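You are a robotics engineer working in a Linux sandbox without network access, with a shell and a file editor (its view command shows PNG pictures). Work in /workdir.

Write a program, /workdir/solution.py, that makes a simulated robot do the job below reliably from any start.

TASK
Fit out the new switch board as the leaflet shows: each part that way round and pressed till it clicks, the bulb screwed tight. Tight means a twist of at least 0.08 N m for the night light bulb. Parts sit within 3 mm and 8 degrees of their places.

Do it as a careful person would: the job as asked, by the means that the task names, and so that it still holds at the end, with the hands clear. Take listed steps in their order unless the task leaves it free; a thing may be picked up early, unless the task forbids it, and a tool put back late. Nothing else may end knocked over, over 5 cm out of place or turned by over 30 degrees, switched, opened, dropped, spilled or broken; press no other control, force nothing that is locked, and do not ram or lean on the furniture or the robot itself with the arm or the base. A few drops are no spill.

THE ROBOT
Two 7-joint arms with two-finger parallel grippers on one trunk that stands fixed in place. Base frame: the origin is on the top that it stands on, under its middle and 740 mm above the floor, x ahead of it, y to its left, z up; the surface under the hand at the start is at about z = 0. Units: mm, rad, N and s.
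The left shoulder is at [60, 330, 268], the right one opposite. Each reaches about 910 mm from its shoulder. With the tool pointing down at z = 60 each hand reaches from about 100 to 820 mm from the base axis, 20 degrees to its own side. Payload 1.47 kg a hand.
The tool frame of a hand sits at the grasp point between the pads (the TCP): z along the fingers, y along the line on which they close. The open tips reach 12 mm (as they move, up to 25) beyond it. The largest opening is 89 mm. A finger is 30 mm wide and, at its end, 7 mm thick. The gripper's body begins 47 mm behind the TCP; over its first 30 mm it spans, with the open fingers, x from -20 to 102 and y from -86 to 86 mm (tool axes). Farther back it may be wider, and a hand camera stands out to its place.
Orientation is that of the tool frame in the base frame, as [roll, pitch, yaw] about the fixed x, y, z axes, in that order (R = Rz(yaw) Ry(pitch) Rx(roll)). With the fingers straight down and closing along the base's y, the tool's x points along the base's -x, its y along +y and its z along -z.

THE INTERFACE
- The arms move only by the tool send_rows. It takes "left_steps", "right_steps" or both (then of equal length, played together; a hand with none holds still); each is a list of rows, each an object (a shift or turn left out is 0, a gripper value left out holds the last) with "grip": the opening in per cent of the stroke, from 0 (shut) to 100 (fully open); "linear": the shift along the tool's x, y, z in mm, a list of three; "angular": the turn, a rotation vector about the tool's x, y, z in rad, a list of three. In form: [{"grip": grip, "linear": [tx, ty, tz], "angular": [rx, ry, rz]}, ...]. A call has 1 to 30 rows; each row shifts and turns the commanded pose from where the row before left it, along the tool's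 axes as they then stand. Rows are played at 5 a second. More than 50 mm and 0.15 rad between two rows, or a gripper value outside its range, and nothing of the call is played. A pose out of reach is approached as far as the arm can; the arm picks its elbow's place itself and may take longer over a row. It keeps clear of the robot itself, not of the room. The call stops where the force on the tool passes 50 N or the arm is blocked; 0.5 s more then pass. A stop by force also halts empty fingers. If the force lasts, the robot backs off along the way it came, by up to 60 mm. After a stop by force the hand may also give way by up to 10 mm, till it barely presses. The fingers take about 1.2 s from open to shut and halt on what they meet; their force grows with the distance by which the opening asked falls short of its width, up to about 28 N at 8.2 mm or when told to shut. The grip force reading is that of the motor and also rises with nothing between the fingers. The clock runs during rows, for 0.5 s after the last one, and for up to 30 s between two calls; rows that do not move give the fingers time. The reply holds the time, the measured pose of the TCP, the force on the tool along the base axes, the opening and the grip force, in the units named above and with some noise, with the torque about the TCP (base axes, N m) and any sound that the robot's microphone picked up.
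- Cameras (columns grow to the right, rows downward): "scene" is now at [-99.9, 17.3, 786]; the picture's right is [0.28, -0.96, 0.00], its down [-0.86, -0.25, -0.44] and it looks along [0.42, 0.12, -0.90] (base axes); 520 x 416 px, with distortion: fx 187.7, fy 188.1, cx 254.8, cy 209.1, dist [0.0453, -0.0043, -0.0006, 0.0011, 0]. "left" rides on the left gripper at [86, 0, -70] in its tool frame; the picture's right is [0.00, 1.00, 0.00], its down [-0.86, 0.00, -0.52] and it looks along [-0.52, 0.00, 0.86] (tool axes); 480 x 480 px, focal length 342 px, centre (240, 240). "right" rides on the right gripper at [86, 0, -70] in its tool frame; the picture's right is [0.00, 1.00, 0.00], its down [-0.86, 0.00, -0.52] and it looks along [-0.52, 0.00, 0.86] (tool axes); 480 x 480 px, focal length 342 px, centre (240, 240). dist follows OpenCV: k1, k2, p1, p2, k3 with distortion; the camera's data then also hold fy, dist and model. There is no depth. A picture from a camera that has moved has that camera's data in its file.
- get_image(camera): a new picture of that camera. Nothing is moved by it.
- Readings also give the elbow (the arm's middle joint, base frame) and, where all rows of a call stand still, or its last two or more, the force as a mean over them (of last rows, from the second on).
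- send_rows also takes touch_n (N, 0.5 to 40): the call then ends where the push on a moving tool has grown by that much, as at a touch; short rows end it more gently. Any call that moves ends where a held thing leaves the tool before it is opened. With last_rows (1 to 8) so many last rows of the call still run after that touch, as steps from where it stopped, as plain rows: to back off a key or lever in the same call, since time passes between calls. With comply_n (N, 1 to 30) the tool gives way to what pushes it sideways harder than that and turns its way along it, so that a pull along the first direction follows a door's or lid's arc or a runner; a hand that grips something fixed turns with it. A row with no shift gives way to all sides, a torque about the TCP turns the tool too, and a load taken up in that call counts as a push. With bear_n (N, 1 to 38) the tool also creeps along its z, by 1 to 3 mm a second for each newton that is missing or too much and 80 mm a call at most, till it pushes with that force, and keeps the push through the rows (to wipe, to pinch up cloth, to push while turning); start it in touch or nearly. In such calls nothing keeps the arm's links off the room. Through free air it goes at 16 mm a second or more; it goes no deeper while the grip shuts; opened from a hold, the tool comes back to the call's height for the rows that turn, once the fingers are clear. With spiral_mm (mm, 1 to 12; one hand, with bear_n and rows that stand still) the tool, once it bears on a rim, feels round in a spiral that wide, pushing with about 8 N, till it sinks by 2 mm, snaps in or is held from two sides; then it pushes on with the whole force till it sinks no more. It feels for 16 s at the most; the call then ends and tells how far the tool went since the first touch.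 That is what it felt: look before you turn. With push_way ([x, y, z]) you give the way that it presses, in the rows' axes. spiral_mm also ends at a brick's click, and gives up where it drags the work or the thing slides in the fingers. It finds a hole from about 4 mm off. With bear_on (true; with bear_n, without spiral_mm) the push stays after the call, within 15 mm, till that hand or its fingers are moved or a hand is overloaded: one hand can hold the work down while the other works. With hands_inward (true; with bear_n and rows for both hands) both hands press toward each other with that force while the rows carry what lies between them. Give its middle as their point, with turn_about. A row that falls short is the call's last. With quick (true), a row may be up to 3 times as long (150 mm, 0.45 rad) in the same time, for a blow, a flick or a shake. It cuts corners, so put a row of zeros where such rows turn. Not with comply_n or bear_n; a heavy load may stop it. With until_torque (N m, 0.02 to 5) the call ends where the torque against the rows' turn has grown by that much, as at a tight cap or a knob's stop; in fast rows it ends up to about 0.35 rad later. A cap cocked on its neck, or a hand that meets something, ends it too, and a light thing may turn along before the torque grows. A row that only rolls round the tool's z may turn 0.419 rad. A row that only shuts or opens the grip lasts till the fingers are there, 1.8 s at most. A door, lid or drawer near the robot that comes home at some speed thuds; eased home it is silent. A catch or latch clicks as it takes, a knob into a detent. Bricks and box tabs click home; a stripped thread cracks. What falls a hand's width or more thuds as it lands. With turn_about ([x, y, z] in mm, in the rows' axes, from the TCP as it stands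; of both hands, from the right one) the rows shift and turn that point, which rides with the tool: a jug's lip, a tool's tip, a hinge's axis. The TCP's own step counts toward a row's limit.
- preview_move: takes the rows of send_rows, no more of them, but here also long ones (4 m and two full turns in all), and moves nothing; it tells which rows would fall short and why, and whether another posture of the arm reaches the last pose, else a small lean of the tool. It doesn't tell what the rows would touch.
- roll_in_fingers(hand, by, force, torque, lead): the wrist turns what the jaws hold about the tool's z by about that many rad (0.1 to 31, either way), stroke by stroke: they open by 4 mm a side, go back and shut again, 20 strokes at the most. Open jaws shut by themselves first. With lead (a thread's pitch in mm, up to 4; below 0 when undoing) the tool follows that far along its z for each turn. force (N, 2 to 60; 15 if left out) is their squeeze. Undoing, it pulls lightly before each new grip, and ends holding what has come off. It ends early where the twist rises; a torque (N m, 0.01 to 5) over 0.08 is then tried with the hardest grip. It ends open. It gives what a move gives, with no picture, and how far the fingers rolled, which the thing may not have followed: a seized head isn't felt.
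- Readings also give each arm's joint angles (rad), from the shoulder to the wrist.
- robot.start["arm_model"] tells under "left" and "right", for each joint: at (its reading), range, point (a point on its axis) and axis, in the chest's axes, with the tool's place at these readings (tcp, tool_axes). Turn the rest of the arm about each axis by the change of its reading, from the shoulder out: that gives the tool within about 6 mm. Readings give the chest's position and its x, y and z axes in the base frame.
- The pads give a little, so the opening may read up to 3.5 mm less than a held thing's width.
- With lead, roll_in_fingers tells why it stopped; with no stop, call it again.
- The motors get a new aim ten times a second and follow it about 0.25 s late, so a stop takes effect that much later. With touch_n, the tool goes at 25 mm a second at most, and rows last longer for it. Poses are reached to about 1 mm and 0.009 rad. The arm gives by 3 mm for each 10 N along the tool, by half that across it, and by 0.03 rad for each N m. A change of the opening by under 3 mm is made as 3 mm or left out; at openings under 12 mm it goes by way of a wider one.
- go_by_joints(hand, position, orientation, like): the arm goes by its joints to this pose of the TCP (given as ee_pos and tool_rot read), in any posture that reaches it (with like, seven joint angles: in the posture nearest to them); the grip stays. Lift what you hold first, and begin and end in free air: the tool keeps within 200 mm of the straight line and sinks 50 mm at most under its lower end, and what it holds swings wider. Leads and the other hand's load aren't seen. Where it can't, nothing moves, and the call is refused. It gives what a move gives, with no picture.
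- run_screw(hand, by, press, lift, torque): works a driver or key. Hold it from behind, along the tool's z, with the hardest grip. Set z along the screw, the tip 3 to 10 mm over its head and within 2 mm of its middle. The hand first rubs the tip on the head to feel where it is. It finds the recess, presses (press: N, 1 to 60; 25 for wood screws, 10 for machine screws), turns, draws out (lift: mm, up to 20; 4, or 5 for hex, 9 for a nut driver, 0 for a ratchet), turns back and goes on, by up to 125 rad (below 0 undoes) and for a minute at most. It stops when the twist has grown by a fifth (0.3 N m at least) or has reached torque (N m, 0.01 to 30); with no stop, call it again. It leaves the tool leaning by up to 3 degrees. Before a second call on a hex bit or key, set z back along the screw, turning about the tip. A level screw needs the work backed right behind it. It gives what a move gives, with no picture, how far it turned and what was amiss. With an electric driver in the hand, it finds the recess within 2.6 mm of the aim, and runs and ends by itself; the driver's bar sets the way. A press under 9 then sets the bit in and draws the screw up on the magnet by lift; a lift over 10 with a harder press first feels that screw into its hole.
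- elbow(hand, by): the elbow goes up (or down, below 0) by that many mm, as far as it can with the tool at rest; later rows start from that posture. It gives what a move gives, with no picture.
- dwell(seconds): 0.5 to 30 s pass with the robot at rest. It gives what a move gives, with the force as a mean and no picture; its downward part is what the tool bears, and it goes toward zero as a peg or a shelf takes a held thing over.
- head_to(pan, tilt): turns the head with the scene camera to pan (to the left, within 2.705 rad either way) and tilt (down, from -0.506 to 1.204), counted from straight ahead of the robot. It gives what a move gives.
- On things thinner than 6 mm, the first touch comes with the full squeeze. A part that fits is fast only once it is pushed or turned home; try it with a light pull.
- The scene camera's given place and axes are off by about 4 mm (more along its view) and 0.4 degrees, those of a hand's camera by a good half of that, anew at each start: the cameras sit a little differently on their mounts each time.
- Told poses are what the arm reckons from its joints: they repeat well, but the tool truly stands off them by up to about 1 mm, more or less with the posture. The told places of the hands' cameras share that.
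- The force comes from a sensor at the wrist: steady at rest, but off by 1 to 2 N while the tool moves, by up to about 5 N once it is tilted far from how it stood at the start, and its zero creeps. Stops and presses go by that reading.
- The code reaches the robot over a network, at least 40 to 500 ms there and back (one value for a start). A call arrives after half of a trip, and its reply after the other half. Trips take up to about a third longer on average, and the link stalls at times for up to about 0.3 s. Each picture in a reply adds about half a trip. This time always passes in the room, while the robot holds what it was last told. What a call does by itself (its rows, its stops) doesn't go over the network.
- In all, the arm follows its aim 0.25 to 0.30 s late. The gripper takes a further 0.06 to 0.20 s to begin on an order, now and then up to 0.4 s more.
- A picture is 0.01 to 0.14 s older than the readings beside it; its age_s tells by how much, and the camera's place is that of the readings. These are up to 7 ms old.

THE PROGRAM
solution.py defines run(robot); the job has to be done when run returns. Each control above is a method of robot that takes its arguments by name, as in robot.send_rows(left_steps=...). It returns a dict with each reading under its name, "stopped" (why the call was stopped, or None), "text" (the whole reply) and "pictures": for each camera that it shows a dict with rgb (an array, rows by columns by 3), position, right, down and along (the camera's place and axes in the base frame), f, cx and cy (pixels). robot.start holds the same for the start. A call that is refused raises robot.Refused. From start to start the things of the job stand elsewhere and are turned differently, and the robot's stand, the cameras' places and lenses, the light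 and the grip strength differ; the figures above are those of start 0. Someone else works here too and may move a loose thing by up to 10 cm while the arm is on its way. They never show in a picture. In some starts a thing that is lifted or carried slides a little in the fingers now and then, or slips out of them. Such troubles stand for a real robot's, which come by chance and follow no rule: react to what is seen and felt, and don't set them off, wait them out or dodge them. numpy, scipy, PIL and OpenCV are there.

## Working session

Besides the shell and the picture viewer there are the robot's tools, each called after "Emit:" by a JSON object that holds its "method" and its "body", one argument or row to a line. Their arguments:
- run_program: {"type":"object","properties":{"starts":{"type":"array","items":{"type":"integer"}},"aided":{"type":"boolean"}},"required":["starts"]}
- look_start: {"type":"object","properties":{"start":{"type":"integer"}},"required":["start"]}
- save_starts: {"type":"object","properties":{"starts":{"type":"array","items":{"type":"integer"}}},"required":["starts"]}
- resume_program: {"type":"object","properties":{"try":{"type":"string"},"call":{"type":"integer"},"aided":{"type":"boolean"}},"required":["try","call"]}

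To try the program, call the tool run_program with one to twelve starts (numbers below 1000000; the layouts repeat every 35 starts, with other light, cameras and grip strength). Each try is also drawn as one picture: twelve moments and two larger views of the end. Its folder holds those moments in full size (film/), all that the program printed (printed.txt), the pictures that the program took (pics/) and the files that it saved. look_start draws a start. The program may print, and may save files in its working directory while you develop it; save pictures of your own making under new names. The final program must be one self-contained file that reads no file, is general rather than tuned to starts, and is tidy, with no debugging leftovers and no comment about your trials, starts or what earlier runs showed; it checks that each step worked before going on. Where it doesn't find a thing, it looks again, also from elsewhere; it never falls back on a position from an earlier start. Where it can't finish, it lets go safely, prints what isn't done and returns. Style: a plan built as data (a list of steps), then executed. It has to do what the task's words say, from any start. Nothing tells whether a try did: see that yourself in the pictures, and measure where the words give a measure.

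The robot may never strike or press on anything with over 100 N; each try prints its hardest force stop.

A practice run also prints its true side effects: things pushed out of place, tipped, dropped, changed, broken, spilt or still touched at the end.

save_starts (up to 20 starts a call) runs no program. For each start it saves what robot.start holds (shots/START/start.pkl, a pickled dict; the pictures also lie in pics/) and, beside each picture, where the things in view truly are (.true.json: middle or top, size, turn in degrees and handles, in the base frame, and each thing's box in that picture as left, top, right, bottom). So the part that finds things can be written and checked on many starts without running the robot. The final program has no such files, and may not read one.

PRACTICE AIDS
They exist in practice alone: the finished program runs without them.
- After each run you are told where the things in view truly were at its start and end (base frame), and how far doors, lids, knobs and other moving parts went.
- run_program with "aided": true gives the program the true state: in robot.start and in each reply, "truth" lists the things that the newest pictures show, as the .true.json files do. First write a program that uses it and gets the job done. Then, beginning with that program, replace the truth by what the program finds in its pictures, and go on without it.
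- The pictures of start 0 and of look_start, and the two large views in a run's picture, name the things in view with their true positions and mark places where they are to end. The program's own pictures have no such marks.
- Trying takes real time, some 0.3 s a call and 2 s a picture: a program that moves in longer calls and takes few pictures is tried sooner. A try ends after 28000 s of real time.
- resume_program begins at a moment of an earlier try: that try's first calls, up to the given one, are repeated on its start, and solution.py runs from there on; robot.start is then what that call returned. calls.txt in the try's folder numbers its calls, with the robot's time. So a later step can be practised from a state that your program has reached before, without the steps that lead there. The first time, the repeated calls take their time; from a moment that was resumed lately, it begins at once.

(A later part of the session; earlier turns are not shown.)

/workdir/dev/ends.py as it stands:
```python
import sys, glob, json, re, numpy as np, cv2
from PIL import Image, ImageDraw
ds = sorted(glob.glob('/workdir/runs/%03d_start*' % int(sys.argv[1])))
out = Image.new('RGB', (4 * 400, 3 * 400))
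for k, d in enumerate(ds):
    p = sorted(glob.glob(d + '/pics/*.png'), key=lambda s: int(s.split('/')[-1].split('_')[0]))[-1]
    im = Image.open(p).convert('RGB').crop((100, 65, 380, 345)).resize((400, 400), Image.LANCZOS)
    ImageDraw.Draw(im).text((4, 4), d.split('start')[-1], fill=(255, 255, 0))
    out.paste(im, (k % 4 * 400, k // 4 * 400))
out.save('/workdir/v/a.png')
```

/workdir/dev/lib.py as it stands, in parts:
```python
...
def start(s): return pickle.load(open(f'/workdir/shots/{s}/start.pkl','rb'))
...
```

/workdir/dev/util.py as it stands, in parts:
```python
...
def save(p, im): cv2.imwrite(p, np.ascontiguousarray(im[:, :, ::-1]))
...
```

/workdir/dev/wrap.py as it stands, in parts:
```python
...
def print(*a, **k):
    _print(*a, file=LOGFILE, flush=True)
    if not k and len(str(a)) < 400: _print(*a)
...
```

Emit:
{"method": "run_program", "body": {
  "starts": [5284,5285,5286,5287,5288,5289,5290,5291,5292,5293,5315,5318],
  "aided": false
}}

```text
start 5284: the program ran to its end; ended at 798 s after 378 calls; force stops 0; side effects: none; picture: runs/042_start5284/film.png
truly, at the start (base frame, mm): small circuit breaker middle [758.0, 176.0, 17.0], turned -110.0 degrees; fuse carrier middle [379.0, 374.0, 10.0], turned -127.0 degrees; fuse carrier middle [675.0, 279.0, 10.0], turned 86.0 degrees; switch module middle [533.0, 388.0, 12.0], turned 111.0 degrees; switch module middle [461.0, 476.0, 12.0], turned -162.0 degrees; socket module middle [527.0, 126.0, 15.0], turned -172.0 degrees; fan speed module middle [359.0, -9.0, 21.0], turned -164.0 degrees; face frame middle [156.0, -107.0, 8.0], turned -178.0 degrees; fan speed knob middle [210.0, 86.0, 9.0], turned 149.0 degrees; night light bulb middle [497.0, 281.0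, 12.0], turned 2.0 degrees; switch board leaflet middle [575.0, -72.0, 133.0], turned -135.0 degrees; parts block middle [622.0, 325.0, 12.0], turned -135.0 degrees
truly, at the end (base frame, mm): small circuit breaker middle [462.0, 228.0, 34.0], turned -135.0 degrees; fuse carrier middle [423.0, 189.0, 41.0], turned -135.0 degrees; fuse carrier middle [390.0, 156.0, 41.0], turned -135.0 degrees; switch module middle [403.0, 283.0, 28.0], turned -135.0 degrees; switch module middle [373.0, 253.0, 27.0], turned -135.0 degrees; socket module middle [334.0, 214.0, 25.0], turned -135.0 degrees; fan speed module middle [288.0, 168.0, 31.0], turned -135.0 degrees; face frame middle [343.0, 223.0, 30.0], turned -135.0 degrees; fan speed knob middle [288.0, 168.0, 49.0], turned -136.0 degrees; night light bulb middle [344.0, 111.0, 54.0], turned -136.0 degrees; switch board leaflet middle [575.0, -72.0, 133.0], turned -135.0 degrees; parts block middle [622.0, 325.0, 12.0], turned -135.0 degrees
fit the fan speed knob: the fingers did not close squarely on the fan speed knob
The switch board is fitted out.

start 5285: the program ran to its end; ended at 646 s after 321 calls; force stops 0; side effects: none; picture: runs/042_start5285/film.png
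truly, at the start (base frame, mm): small circuit breaker middle [405.0, 500.0, 17.0], turned 24.0 degrees; fuse carrier middle [796.0, 228.0, 10.0], turned 7.0 degrees; fuse carrier middle [603.0, 409.0, 10.0], turned 157.0 degrees; switch module middle [433.0, 589.0, 12.0], turned 84.0 degrees; switch module middle [775.0, 397.0, 12.0], turned 176.0 degrees; socket module middle [316.0, 396.0, 15.0], turned 49.0 degrees; fan speed module middle [205.0, 65.0, 21.0], turned -40.0 degrees; face frame middle [59.0, -123.0, 8.0], turned -142.0 degrees; fan speed knob middle [274.0, 20.0, 9.0], turned 156.0 degrees; night light bulb middle [574.0, 459.0, 12.0], turned 66.0 degrees; switch board leaflet middle [519.0, -115.0, 133.0], turned -130.0 degrees; parts block middle [686.0, 225.0, 12.0], turned -160.0 degrees
truly, at the end (base frame, mm): small circuit breaker middle [462.0, 228.0, 34.0], turned -135.0 degrees; fuse carrier middle [423.0, 189.0, 42.0], turned 45.0 degrees; fuse carrier middle [390.0, 156.0, 41.0], turned -135.0 degrees; switch module middle [403.0, 283.0, 27.0], turned -135.0 degrees; switch module middle [373.0, 253.0, 28.0], turned -135.0 degrees; socket module middle [334.0, 214.0, 25.0], turned 45.0 degrees; fan speed module middle [288.0, 168.0, 31.0], turned -135.0 degrees; face frame middle [343.0, 223.0, 30.0], turned -135.0 degrees; fan speed knob middle [288.0, 168.0, 49.0], turned -135.0 degrees; night light bulb middle [344.0, 111.0, 54.0], turned 9.0 degrees; switch board leaflet middle [519.0, -115.0, 133.0], turned -130.0 degrees; parts block middle [686.0, 225.0, 12.0], turned -160.0 degrees
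The switch board is fitted out.

start 5286: the program ran to its end; ended at 643 s after 348 calls; force stops 0; side effects: none; picture: runs/042_start5286/film.png
truly, at the start (base frame, mm): small circuit breaker middle [712.0, 334.0, 17.0], turned -154.0 degrees; fuse carrier middle [493.0, 363.0, 10.0], turned -162.0 degrees; fuse carrier middle [608.0, 348.0, 10.0], turned -41.0 degrees; switch module middle [416.0, 466.0, 12.0], turned -155.0 degrees; switch module middle [363.0, 385.0, 12.0], turned 120.0 degrees; socket module middle [400.0, 18.0, 15.0], turned -176.0 degrees; fan speed module middle [176.0, 204.0, 21.0], turned -85.0 degrees; face frame middle [246.0, -147.0, 8.0], turned 165.0 degrees; fan speed knob middle [134.0, 113.0, 9.0], turned -105.0 degrees; night light bulb middle [556.0, 316.0, 12.0], turned -124.0 degrees; switch board leaflet middle [638.0, 1.0, 133.0], turned -143.0 degrees; parts block middle [592.0, 418.0, 12.0], turned -134.0 degrees
truly, at the end (base frame, mm): small circuit breaker middle [462.0, 228.0, 34.0], turned -135.0 degrees; fuse carrier middle [390.0, 156.0, 41.0], turned -135.0 degrees; fuse carrier middle [423.0, 189.0, 41.0], turned 45.0 degrees; switch module middle [373.0, 253.0, 28.0], turned -135.0 degrees; switch module middle [403.0, 283.0, 27.0], turned -135.0 degrees; socket module middle [334.0, 214.0, 25.0], turned -135.0 degrees; fan speed module middle [288.0, 168.0, 31.0], turned -135.0 degrees; face frame middle [343.0, 223.0, 30.0], turned -135.0 degrees; fan speed knob middle [288.0, 168.0, 49.0], turned -134.0 degrees; night light bulb middle [344.0, 111.0, 54.0], turned -139.0 degrees; switch board leaflet middle [638.0, 1.0, 133.0], turned -143.0 degrees; parts block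 middle [592.0, 418.0, 12.0], turned -134.0 degrees
fit the right switch module: the fingers did not close squarely on the switch module
The switch board is fitted out.

start 5287: the program ran to its end; ended at 754 s after 319 calls; force stops 0; side effects: none; picture: runs/042_start5287/film.png
truly, at the start (base frame, mm): small circuit breaker middle [518.0, 144.0, 17.0], turned -107.0 degrees; fuse carrier middle [479.0, 470.0, 10.0], turned -61.0 degrees; fuse carrier middle [654.0, 261.0, 10.0], turned 58.0 degrees; switch module middle [585.0, 183.0, 12.0], turned 34.0 degrees; switch module middle [506.0, 369.0, 12.0], turned 65.0 degrees; socket module middle [76.0, -162.0, 15.0], turned -92.0 degrees; fan speed module middle [162.0, 17.0, 21.0], turned 8.0 degrees; face frame middle [268.0, -36.0, 8.0], turned -154.0 degrees; fan speed knob middle [95.0, 52.0, 9.0], turned -141.0 degrees; night light bulb middle [422.0, 400.0, 12.0], turned 76.0 degrees; switch board leaflet middle [626.0, -6.0, 133.0], turned -128.0 degrees; parts block middle [630.0, 337.0, 12.0], turned -131.0 degrees
truly, at the end (base frame, mm): small circuit breaker middle [462.0, 228.0, 34.0], turned -135.0 degrees; fuse carrier middle [390.0, 156.0, 41.0], turned -135.0 degrees; fuse carrier middle [423.0, 189.0, 41.0], turned 45.0 degrees; switch module middle [373.0, 253.0, 27.0], turned -135.0 degrees; switch module middle [403.0, 283.0, 27.0], turned -135.0 degrees; socket module middle [334.0, 214.0, 25.0], turned 45.0 degrees; fan speed module middle [288.0, 168.0, 31.0], turned -135.0 degrees; face frame middle [343.0, 223.0, 30.0], turned -135.0 degrees; fan speed knob middle [288.0, 168.0, 49.0], turned -132.0 degrees; night light bulb middle [344.0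, 111.0, 54.0], turned 86.0 degrees; switch board leaflet middle [626.0, -6.0, 133.0], turned -128.0 degrees; parts block middle [630.0, 337.0, 12.0], turned -131.0 degrees
The switch board is fitted out.

start 5288: the program ran to its end; ended at 642 s after 299 calls; force stops 0; side effects: none; picture: runs/042_start5288/film.png
truly, at the start (base frame, mm): small circuit breaker middle [453.0, 372.0, 17.0], turned -28.0 degrees; fuse carrier middle [683.0, 269.0, 10.0], turned 168.0 degrees; fuse carrier middle [553.0, 152.0, 10.0], turned 5.0 degrees; switch module middle [517.0, 426.0, 12.0], turned -64.0 degrees; switch module middle [249.0, 271.0, 12.0], turned 94.0 degrees; socket module middle [350.0, 371.0, 15.0], turned -173.0 degrees; fan speed module middle [167.0, 104.0, 21.0], turned 138.0 degrees; face frame middle [193.0, -105.0, 8.0], turned 47.0 degrees; fan speed knob middle [425.0, 16.0, 9.0], turned -101.0 degrees; night light bulb middle [632.0, 536.0, 12.0], turned 7.0 degrees; switch board leaflet middle [612.0, -25.0, 133.0], turned -134.0 degrees
truly, at the end (base frame, mm): small circuit breaker middle [462.0, 228.0, 34.0], turned -135.0 degrees; fuse carrier middle [423.0, 189.0, 41.0], turned -135.0 degrees; fuse carrier middle [390.0, 156.0, 41.0], turned -135.0 degrees; switch module middle [403.0, 283.0, 27.0], turned -135.0 degrees; switch module middle [373.0, 253.0, 27.0], turned -135.0 degrees; socket module middle [334.0, 214.0, 25.0], turned -135.0 degrees; fan speed module middle [288.0, 168.0, 31.0], turned -135.0 degrees; face frame middle [343.0, 223.0, 30.0], turned -135.0 degrees; fan speed knob middle [288.0, 168.0, 49.0], turned -140.0 degrees; night light bulb middle [344.0, 111.0, 54.0], turned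 9.0 degrees; switch board leaflet middle [612.0, -25.0, 133.0], turned -134.0 degrees; parts block middle [622.0, 325.0, 12.0], turned -135.0 degrees
The switch board is fitted out.

start 5289: the program ran to its end; ended at 697 s after 374 calls; force stops 0; side effects: none; picture: runs/042_start5289/film.png
truly, at the start (base frame, mm): small circuit breaker middle [256.0, 314.0, 17.0], turned -116.0 degrees; fuse carrier middle [477.0, 192.0, 27.0], turned 30.0 degrees; fuse carrier middle [528.0, 166.0, 10.0], turned -57.0 degrees; switch module middle [543.0, 557.0, 12.0], turned -21.0 degrees; switch module middle [581.0, 496.0, 12.0], turned -93.0 degrees; socket module middle [359.0, -171.0, 15.0], turned 50.0 degrees; fan speed module middle [176.0, 156.0, 21.0], turned -89.0 degrees; face frame middle [164.0, -44.0, 8.0], turned -105.0 degrees; fan speed knob middle [80.0, 168.0, 9.0], turned -14.0 degrees; night light bulb middle [737.0, 305.0, 12.0], turned 88.0 degrees; switch board leaflet middle [622.0, -1.0, 133.0], turned -148.0 degrees; parts block middle [622.0, 325.0, 12.0], turned -135.0 degrees
truly, at the end (base frame, mm): small circuit breaker middle [462.0, 228.0, 34.0], turned -135.0 degrees; fuse carrier middle [390.0, 156.0, 41.0], turned -135.0 degrees; fuse carrier middle [423.0, 189.0, 41.0], turned 45.0 degrees; switch module middle [373.0, 253.0, 27.0], turned -135.0 degrees; switch module middle [403.0, 283.0, 27.0], turned -135.0 degrees; socket module middle [334.0, 214.0, 25.0], turned 45.0 degrees; fan speed module middle [288.0, 168.0, 31.0], turned -135.0 degrees; face frame middle [343.0, 223.0, 30.0], turned -135.0 degrees; fan speed knob middle [288.0, 168.0, 49.0], turned -135.0 degrees; night light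 bulb middle [344.0, 111.0, 54.0], turned -87.0 degrees; switch board leaflet middle [622.0, -1.0, 133.0], turned -148.0 degrees; parts block middle [622.0, 325.0, 12.0], turned -135.0 degrees
The switch board is fitted out.

start 5290: the program ran to its end; ended at 622 s after 316 calls; force stops 0; side effects: none; picture: runs/042_start5290/film.png
truly, at the start (base frame, mm): small circuit breaker middle [533.0, 474.0, 17.0], turned -111.0 degrees; fuse carrier middle [238.0, 292.0, 10.0], turned 93.0 degrees; fuse carrier middle [571.0, 234.0, 10.0], turned -21.0 degrees; switch module middle [391.0, 342.0, 12.0], turned 133.0 degrees; switch module middle [632.0, 492.0, 12.0], turned -174.0 degrees; socket module middle [479.0, 167.0, 15.0], turned 105.0 degrees; fan speed module middle [159.0, 73.0, 21.0], turned 77.0 degrees; face frame middle [157.0, -72.0, 8.0], turned -135.0 degrees; fan speed knob middle [230.0, -104.0, 9.0], turned 82.0 degrees; night light bulb middle [334.0, 405.0, 12.0], turned 91.0 degrees; switch board leaflet middle [508.0, -71.0, 133.0], turned -129.0 degrees; parts block middle [552.0, 325.0, 12.0], turned -135.0 degrees
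truly, at the end (base frame, mm): small circuit breaker middle [391.0, 228.0, 34.0], turned -135.0 degrees; fuse carrier middle [319.0, 156.0, 41.0], turned -135.0 degrees; fuse carrier middle [353.0, 189.0, 41.0], turned 45.0 degrees; switch module middle [332.0, 283.0, 27.0], turned -135.0 degrees; switch module middle [302.0, 253.0, 28.0], turned -135.0 degrees; socket module middle [264.0, 214.0, 25.0], turned 45.0 degrees; fan speed module middle [217.0, 168.0, 31.0], turned -134.0 degrees; face frame middle [272.0, 223.0, 30.0], turned -135.0 degrees; fan speed knob middle [217.0, 168.0, 49.0], turned -134.0 degrees; night light bulb middle [274.0, 111.0, 54.0], turned 9.0 degrees; switch board leaflet middle [508.0, -71.0, 133.0], turned -129.0 degrees; parts block middle [552.0, 325.0, 12.0], turned -135.0 degrees
The switch board is fitted out.

start 5291: the program ran to its end; ended at 863 s after 395 calls; force stops 0; side effects: none; picture: runs/042_start5291/film.png
truly, at the start (base frame, mm): small circuit breaker middle [647.0, 545.0, 17.0], turned 163.0 degrees; fuse carrier middle [418.0, 419.0, 10.0], turned -163.0 degrees; fuse carrier middle [716.0, 397.0, 10.0], turned -105.0 degrees; switch module middle [502.0, 97.0, 12.0], turned -90.0 degrees; switch module middle [571.0, 447.0, 12.0], turned -135.0 degrees; socket module middle [180.0, 125.0, 15.0], turned -103.0 degrees; fan speed module middle [214.0, 220.0, 21.0], turned 0.0 degrees; face frame middle [243.0, -202.0, 8.0], turned 118.0 degrees; fan speed knob middle [453.0, 29.0, 9.0], turned -143.0 degrees; night light bulb middle [516.0, 177.0, 12.0], turned 23.0 degrees; switch board leaflet middle [590.0, -45.0, 133.0], turned -139.0 degrees; parts block middle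 [622.0, 325.0, 12.0], turned -135.0 degrees
truly, at the end (base frame, mm): small circuit breaker middle [462.0, 228.0, 34.0], turned -135.0 degrees; fuse carrier middle [390.0, 156.0, 41.0], turned -135.0 degrees; fuse carrier middle [423.0, 189.0, 41.0], turned -135.0 degrees; switch module middle [403.0, 283.0, 28.0], turned -135.0 degrees; switch module middle [373.0, 253.0, 27.0], turned -135.0 degrees; socket module middle [334.0, 214.0, 25.0], turned -135.0 degrees; fan speed module middle [288.0, 168.0, 31.0], turned -135.0 degrees; face frame middle [343.0, 223.0, 30.0], turned -135.0 degrees; fan speed knob middle [288.0, 168.0, 49.0], turned -133.0 degrees; night light bulb middle [344.0, 111.0, 54.0], turned -120.0 degrees; switch board leaflet middle [590.0, -45.0, 133.0], turned -139.0 degrees; parts block middle [622.0, 325.0, 12.0], turned -135.0 degrees
fit the right switch module: the left arm was stopped: stopped (left hand): the held thing left the tool; the commanded pose is now the measured one
backing off: the switch module has slipped out of the fingers
fit the socket module: the fingers did not close squarely on the socket module
The switch board is fitted out.

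start 5292: the program ran to its end; ended at 798 s after 377 calls; force stops 0; side effects: none; picture: runs/042_start5292/film.png
truly, at the start (base frame, mm): small circuit breaker middle [175.0, 322.0, 17.0], turned -5.0 degrees; fuse carrier middle [595.0, 285.0, 10.0], turned -151.0 degrees; fuse carrier middle [386.0, 127.0, 10.0], turned 122.0 degrees; switch module middle [251.0, -54.0, 12.0], turned -94.0 degrees; switch module middle [479.0, 382.0, 12.0], turned 98.0 degrees; socket module middle [-52.0, 225.0, 15.0], turned 138.0 degrees; fan speed module middle [338.0, 41.0, 21.0], turned 101.0 degrees; face frame middle [-80.0, -198.0, 8.0], turned -12.0 degrees; fan speed knob middle [154.0, -159.0, 9.0], turned 156.0 degrees; night light bulb middle [309.0, 264.0, 12.0], turned 98.0 degrees; switch board leaflet middle [521.0, -4.0, 133.0], turned -130.0 degrees; parts block middle [489.0, 256.0, 12.0], turned -143.0 degrees
truly, at the end (base frame, mm): small circuit breaker middle [320.0, 158.0, 34.0], turned -135.0 degrees; fuse carrier middle [248.0, 85.0, 41.0], turned -135.0 degrees; fuse carrier middle [282.0, 118.0, 41.0], turned -135.0 degrees; switch module middle [232.0, 182.0, 27.0], turned -135.0 degrees; switch module middle [261.0, 212.0, 28.0], turned -135.0 degrees; socket module middle [193.0, 144.0, 25.0], turned -135.0 degrees; fan speed module middle [146.0, 97.0, 31.0], turned -135.0 degrees; face frame middle [202.0, 152.0, 30.0], turned -135.0 degrees; fan speed knob middle [146.0, 97.0, 49.0], turned -135.0 degrees; night light bulb middle [203.0, 40.0, 54.0], turned 13.0 degrees; switch board leaflet middle [521.0, -4.0, 133.0], turned -130.0 degrees; parts block middle [489.0, 256.0, 12.0], turned -143.0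 degrees
The switch board is fitted out.

start 5293: the program ran to its end; ended at 711 s after 347 calls; force stops 0; side effects: none; picture: runs/042_start5293/film.png
truly, at the start (base frame, mm): small circuit breaker middle [530.0, 491.0, 17.0], turned 163.0 degrees; fuse carrier middle [624.0, 352.0, 10.0], turned 14.0 degrees; fuse carrier middle [534.0, 119.0, 10.0], turned -56.0 degrees; switch module middle [448.0, 341.0, 12.0], turned -32.0 degrees; switch module middle [326.0, -11.0, 12.0], turned -38.0 degrees; socket module middle [143.0, -110.0, 15.0], turned 123.0 degrees; fan speed module middle [269.0, -92.0, 21.0], turned 102.0 degrees; face frame middle [-58.0, -175.0, 8.0], turned -91.0 degrees; fan speed knob middle [210.0, -159.0, 9.0], turned 12.0 degrees; night light bulb middle [485.0, 439.0, 12.0], turned 100.0 degrees; switch board leaflet middle [495.0, -157.0, 133.0], turned -133.0 degrees; parts block middle [552.0, 255.0, 12.0], turned -135.0 degrees
truly, at the end (base frame, mm): small circuit breaker middle [391.0, 158.0, 34.0], turned -135.0 degrees; fuse carrier middle [319.0, 85.0, 41.0], turned -135.0 degrees; fuse carrier middle [352.0, 119.0, 41.0], turned -135.0 degrees; switch module middle [302.0, 182.0, 27.0], turned -135.0 degrees; switch module middle [332.0, 212.0, 27.0], turned -135.0 degrees; socket module middle [264.0, 144.0, 25.0], turned 45.0 degrees; fan speed module middle [217.0, 97.0, 30.0], turned -135.0 degrees; face frame middle [272.0, 152.0, 30.0], turned -135.0 degrees; fan speed knob middle [217.0, 97.0, 49.0], turned -136.0 degrees; night light bulb middle [274.0, 40.0, 54.0], turned 26.0 degrees; switch board leaflet middle [495.0, -157.0, 133.0], turned -133.0 degrees; parts block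 middle [552.0, 255.0, 12.0], turned -135.0 degrees
The switch board is fitted out.

start 5315: the program ran to its end; ended at 848 s after 393 calls; force stops 0; side effects: none; picture: runs/042_start5315/film.png
truly, at the start (base frame, mm): small circuit breaker middle [215.0, -265.0, 17.0], turned 27.0 degrees; fuse carrier middle [163.0, 160.0, 10.0], turned 114.0 degrees; fuse carrier middle [342.0, -92.0, 27.0], turned -84.0 degrees; switch module middle [308.0, -358.0, 12.0], turned -102.0 degrees; switch module middle [52.0, -97.0, 12.0], turned -80.0 degrees; socket module middle [602.0, -276.0, 15.0], turned 65.0 degrees; fan speed module middle [529.0, -115.0, 21.0], turned 136.0 degrees; face frame middle [621.0, -454.0, 8.0], turned -102.0 degrees; fan speed knob middle [602.0, -179.0, 9.0], turned -64.0 degrees; night light bulb middle [34.0, 79.0, 12.0], turned -162.0 degrees; switch board leaflet middle [632.0, 7.0, 133.0], turned -49.0 degrees; parts block middle [240.0, 57.0, 12.0], turned -45.0 degrees
truly, at the end (base frame, mm): small circuit breaker middle [337.0, -104.0, 34.0], turned -44.0 degrees; fuse carrier middle [410.0, -176.0, 41.0], turned -45.0 degrees; fuse carrier middle [377.0, -143.0, 41.0], turned 135.0 degrees; switch module middle [313.0, -193.0, 28.0], turned -45.0 degrees; switch module middle [283.0, -163.0, 28.0], turned -45.0 degrees; socket module middle [351.0, -231.0, 25.0], turned -45.0 degrees; fan speed module middle [398.0, -278.0, 31.0], turned -45.0 degrees; face frame middle [343.0, -223.0, 30.0], turned -45.0 degrees; fan speed knob middle [398.0, -278.0, 49.0], turned -45.0 degrees; night light bulb middle [455.0, -221.0, 54.0], turned -70.0 degrees; parts block middle [240.0, 57.0, 12.0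], turned -45.0 degrees; switch board leaflet middle [632.0, 7.0, 133.0], turned -49.0 degrees
fit the face frame: the fingers did not close squarely on the face frame
The switch board is fitted out.

start 5318: the program ran to its end; ended at 743 s after 379 calls; force stops 0; side effects: none; picture: runs/042_start5318/film.png
truly, at the start (base frame, mm): small circuit breaker middle [209.0, -74.0, 17.0], turned 131.0 degrees; fuse carrier middle [99.0, 146.0, 10.0], turned -130.0 degrees; fuse carrier middle [336.0, 80.0, 10.0], turned -93.0 degrees; switch module middle [121.0, -201.0, 12.0], turned 40.0 degrees; switch module middle [13.0, -119.0, 12.0], turned -168.0 degrees; socket module middle [188.0, -258.0, 15.0], turned -47.0 degrees; fan speed module middle [281.0, -271.0, 21.0], turned -86.0 degrees; face frame middle [643.0, -301.0, 8.0], turned -42.0 degrees; fan speed knob middle [506.0, -334.0, 9.0], turned -144.0 degrees; night light bulb middle [323.0, -118.0, 38.0], turned 170.0 degrees; switch board leaflet middle [629.0, -11.0, 133.0], turned -53.0 degrees; parts block middle [240.0, 57.0, 12.0], turned -45.0 degrees
truly, at the end (base frame, mm): small circuit breaker middle [337.0, -104.0, 34.0], turned -44.0 degrees; fuse carrier middle [410.0, -176.0, 41.0], turned -45.0 degrees; fuse carrier middle [377.0, -142.0, 41.0], turned -45.0 degrees; switch module middle [283.0, -163.0, 27.0], turned -45.0 degrees; switch module middle [313.0, -192.0, 27.0], turned -45.0 degrees; socket module middle [352.0, -231.0, 25.0], turned -45.0 degrees; fan speed module middle [398.0, -278.0, 31.0], turned -45.0 degrees; face frame middle [343.0, -223.0, 30.0], turned -45.0 degrees; fan speed knob middle [398.0, -278.0, 49.0], turned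 -43.0 degrees; night light bulb middle [455.0, -221.0, 54.0], turned 149.0 degrees; parts block middle [240.0, 57.0, 12.0], turned -45.0 degrees; switch board leaflet middle [629.0, -11.0, 133.0], turned -53.0 degrees
The switch board is fitted out.
```

```bash
cd /workdir && cmp solution.py runs/042_start5318/solution.py && echo "solution.py is the file that was run"; python3 dev/ends.py 042 && python3 - <<'E'
import glob,re
from PIL import Image, ImageDraw
Image.open('v/a.png').resize((1200,900),Image.LANCZOS).save('v/b.png')
pairs=[]
for s in (5284,5286,5291,5315):
    d=f'runs/042_start{s}/'
    calls=''.join({'get_image':'i','send_rows':'s','go_by_joints':'g'}.get(l.split()[3],'x') for l in open(d+'calls.txt'))
    pics=sorted(p for p in glob.glob(d+'pics/*.png') if '/000_' not in p)
    for m in re.finditer(r'i(?=s{6}g*s?i)',calls):
        k=calls[:m.start()].count('i'); pairs.append((s,pics[k],pics[k+1]))
print([(s,a[-13:]) for s,a,b in pairs])
out=Image.new('RGB',(240*len(pairs),480))
for c,(s,*ps) in enumerate(pairs):
    for r,p in enumerate(ps):
        im=Image.open(p).convert('RGB').resize((240,240),Image.LANCZOS); ImageDraw.Draw(im).text((3,3),f'{s} {p.split("/")[-1]}',fill=(255,255,0)); out.paste(im,(240*c,240*r))
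out.save('v/c.png')
E
grep -l "no click" runs/042_*/printed.txt | wc -l
```

```text
solution.py is the file that was run
[(5284, '307_right.png'), (5286, '/154_left.png'), (5291, '246_right.png'), (5315, '310_right.png')]
0
```

View /workdir/v/b.png

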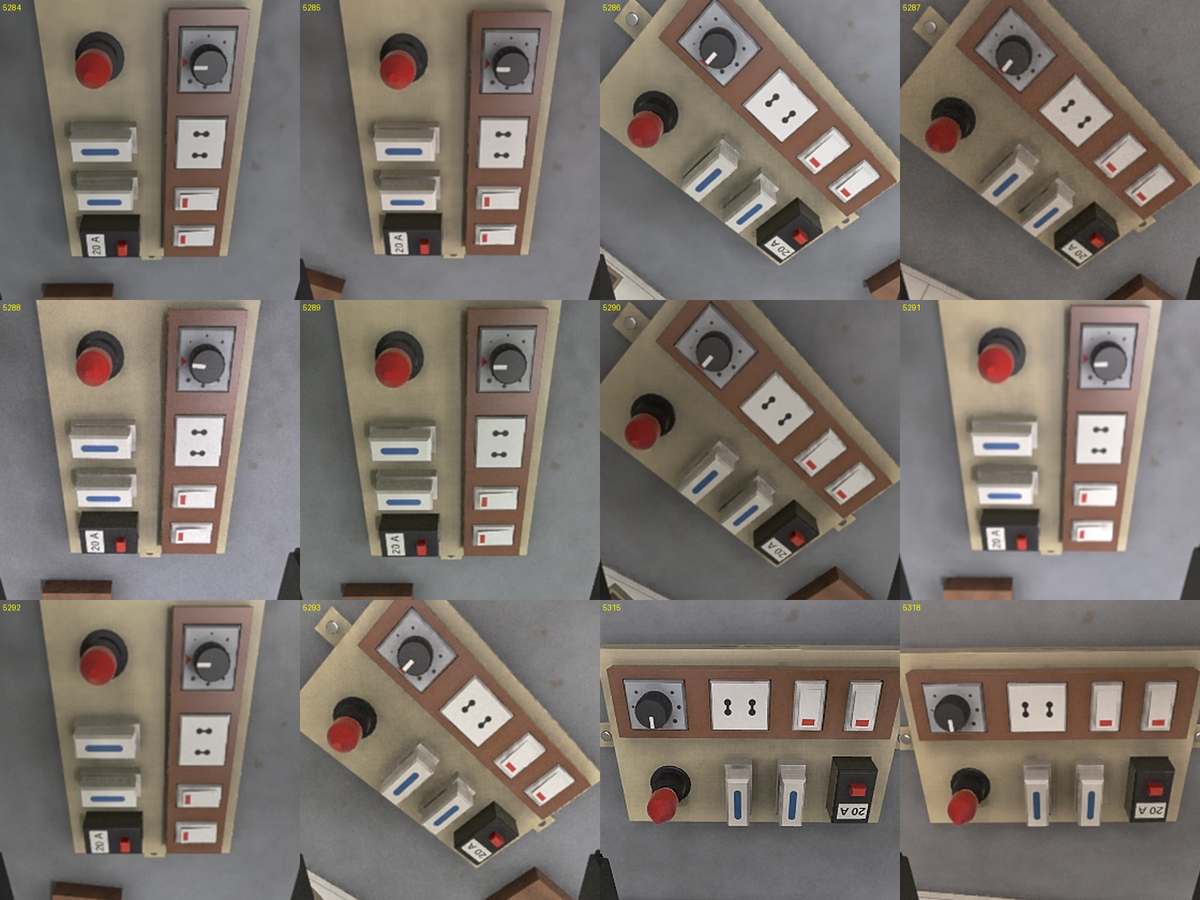

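View /workdir/v/c.png

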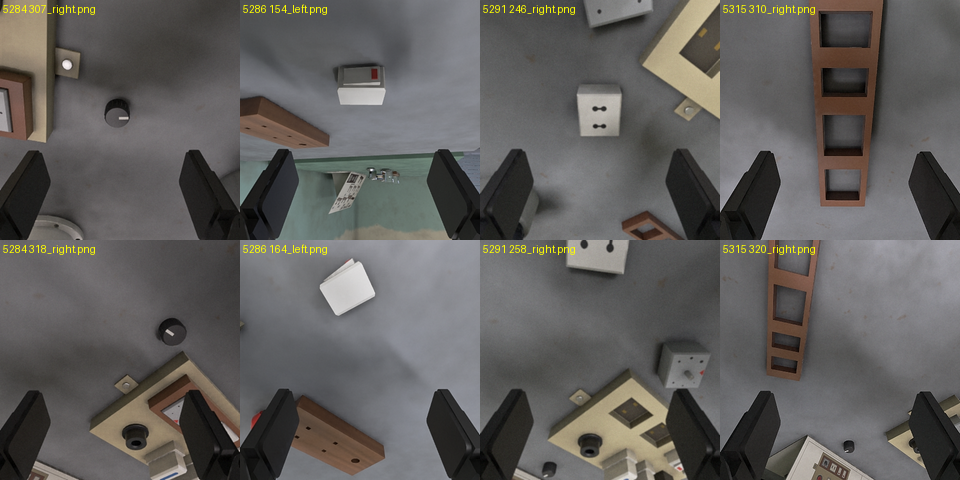

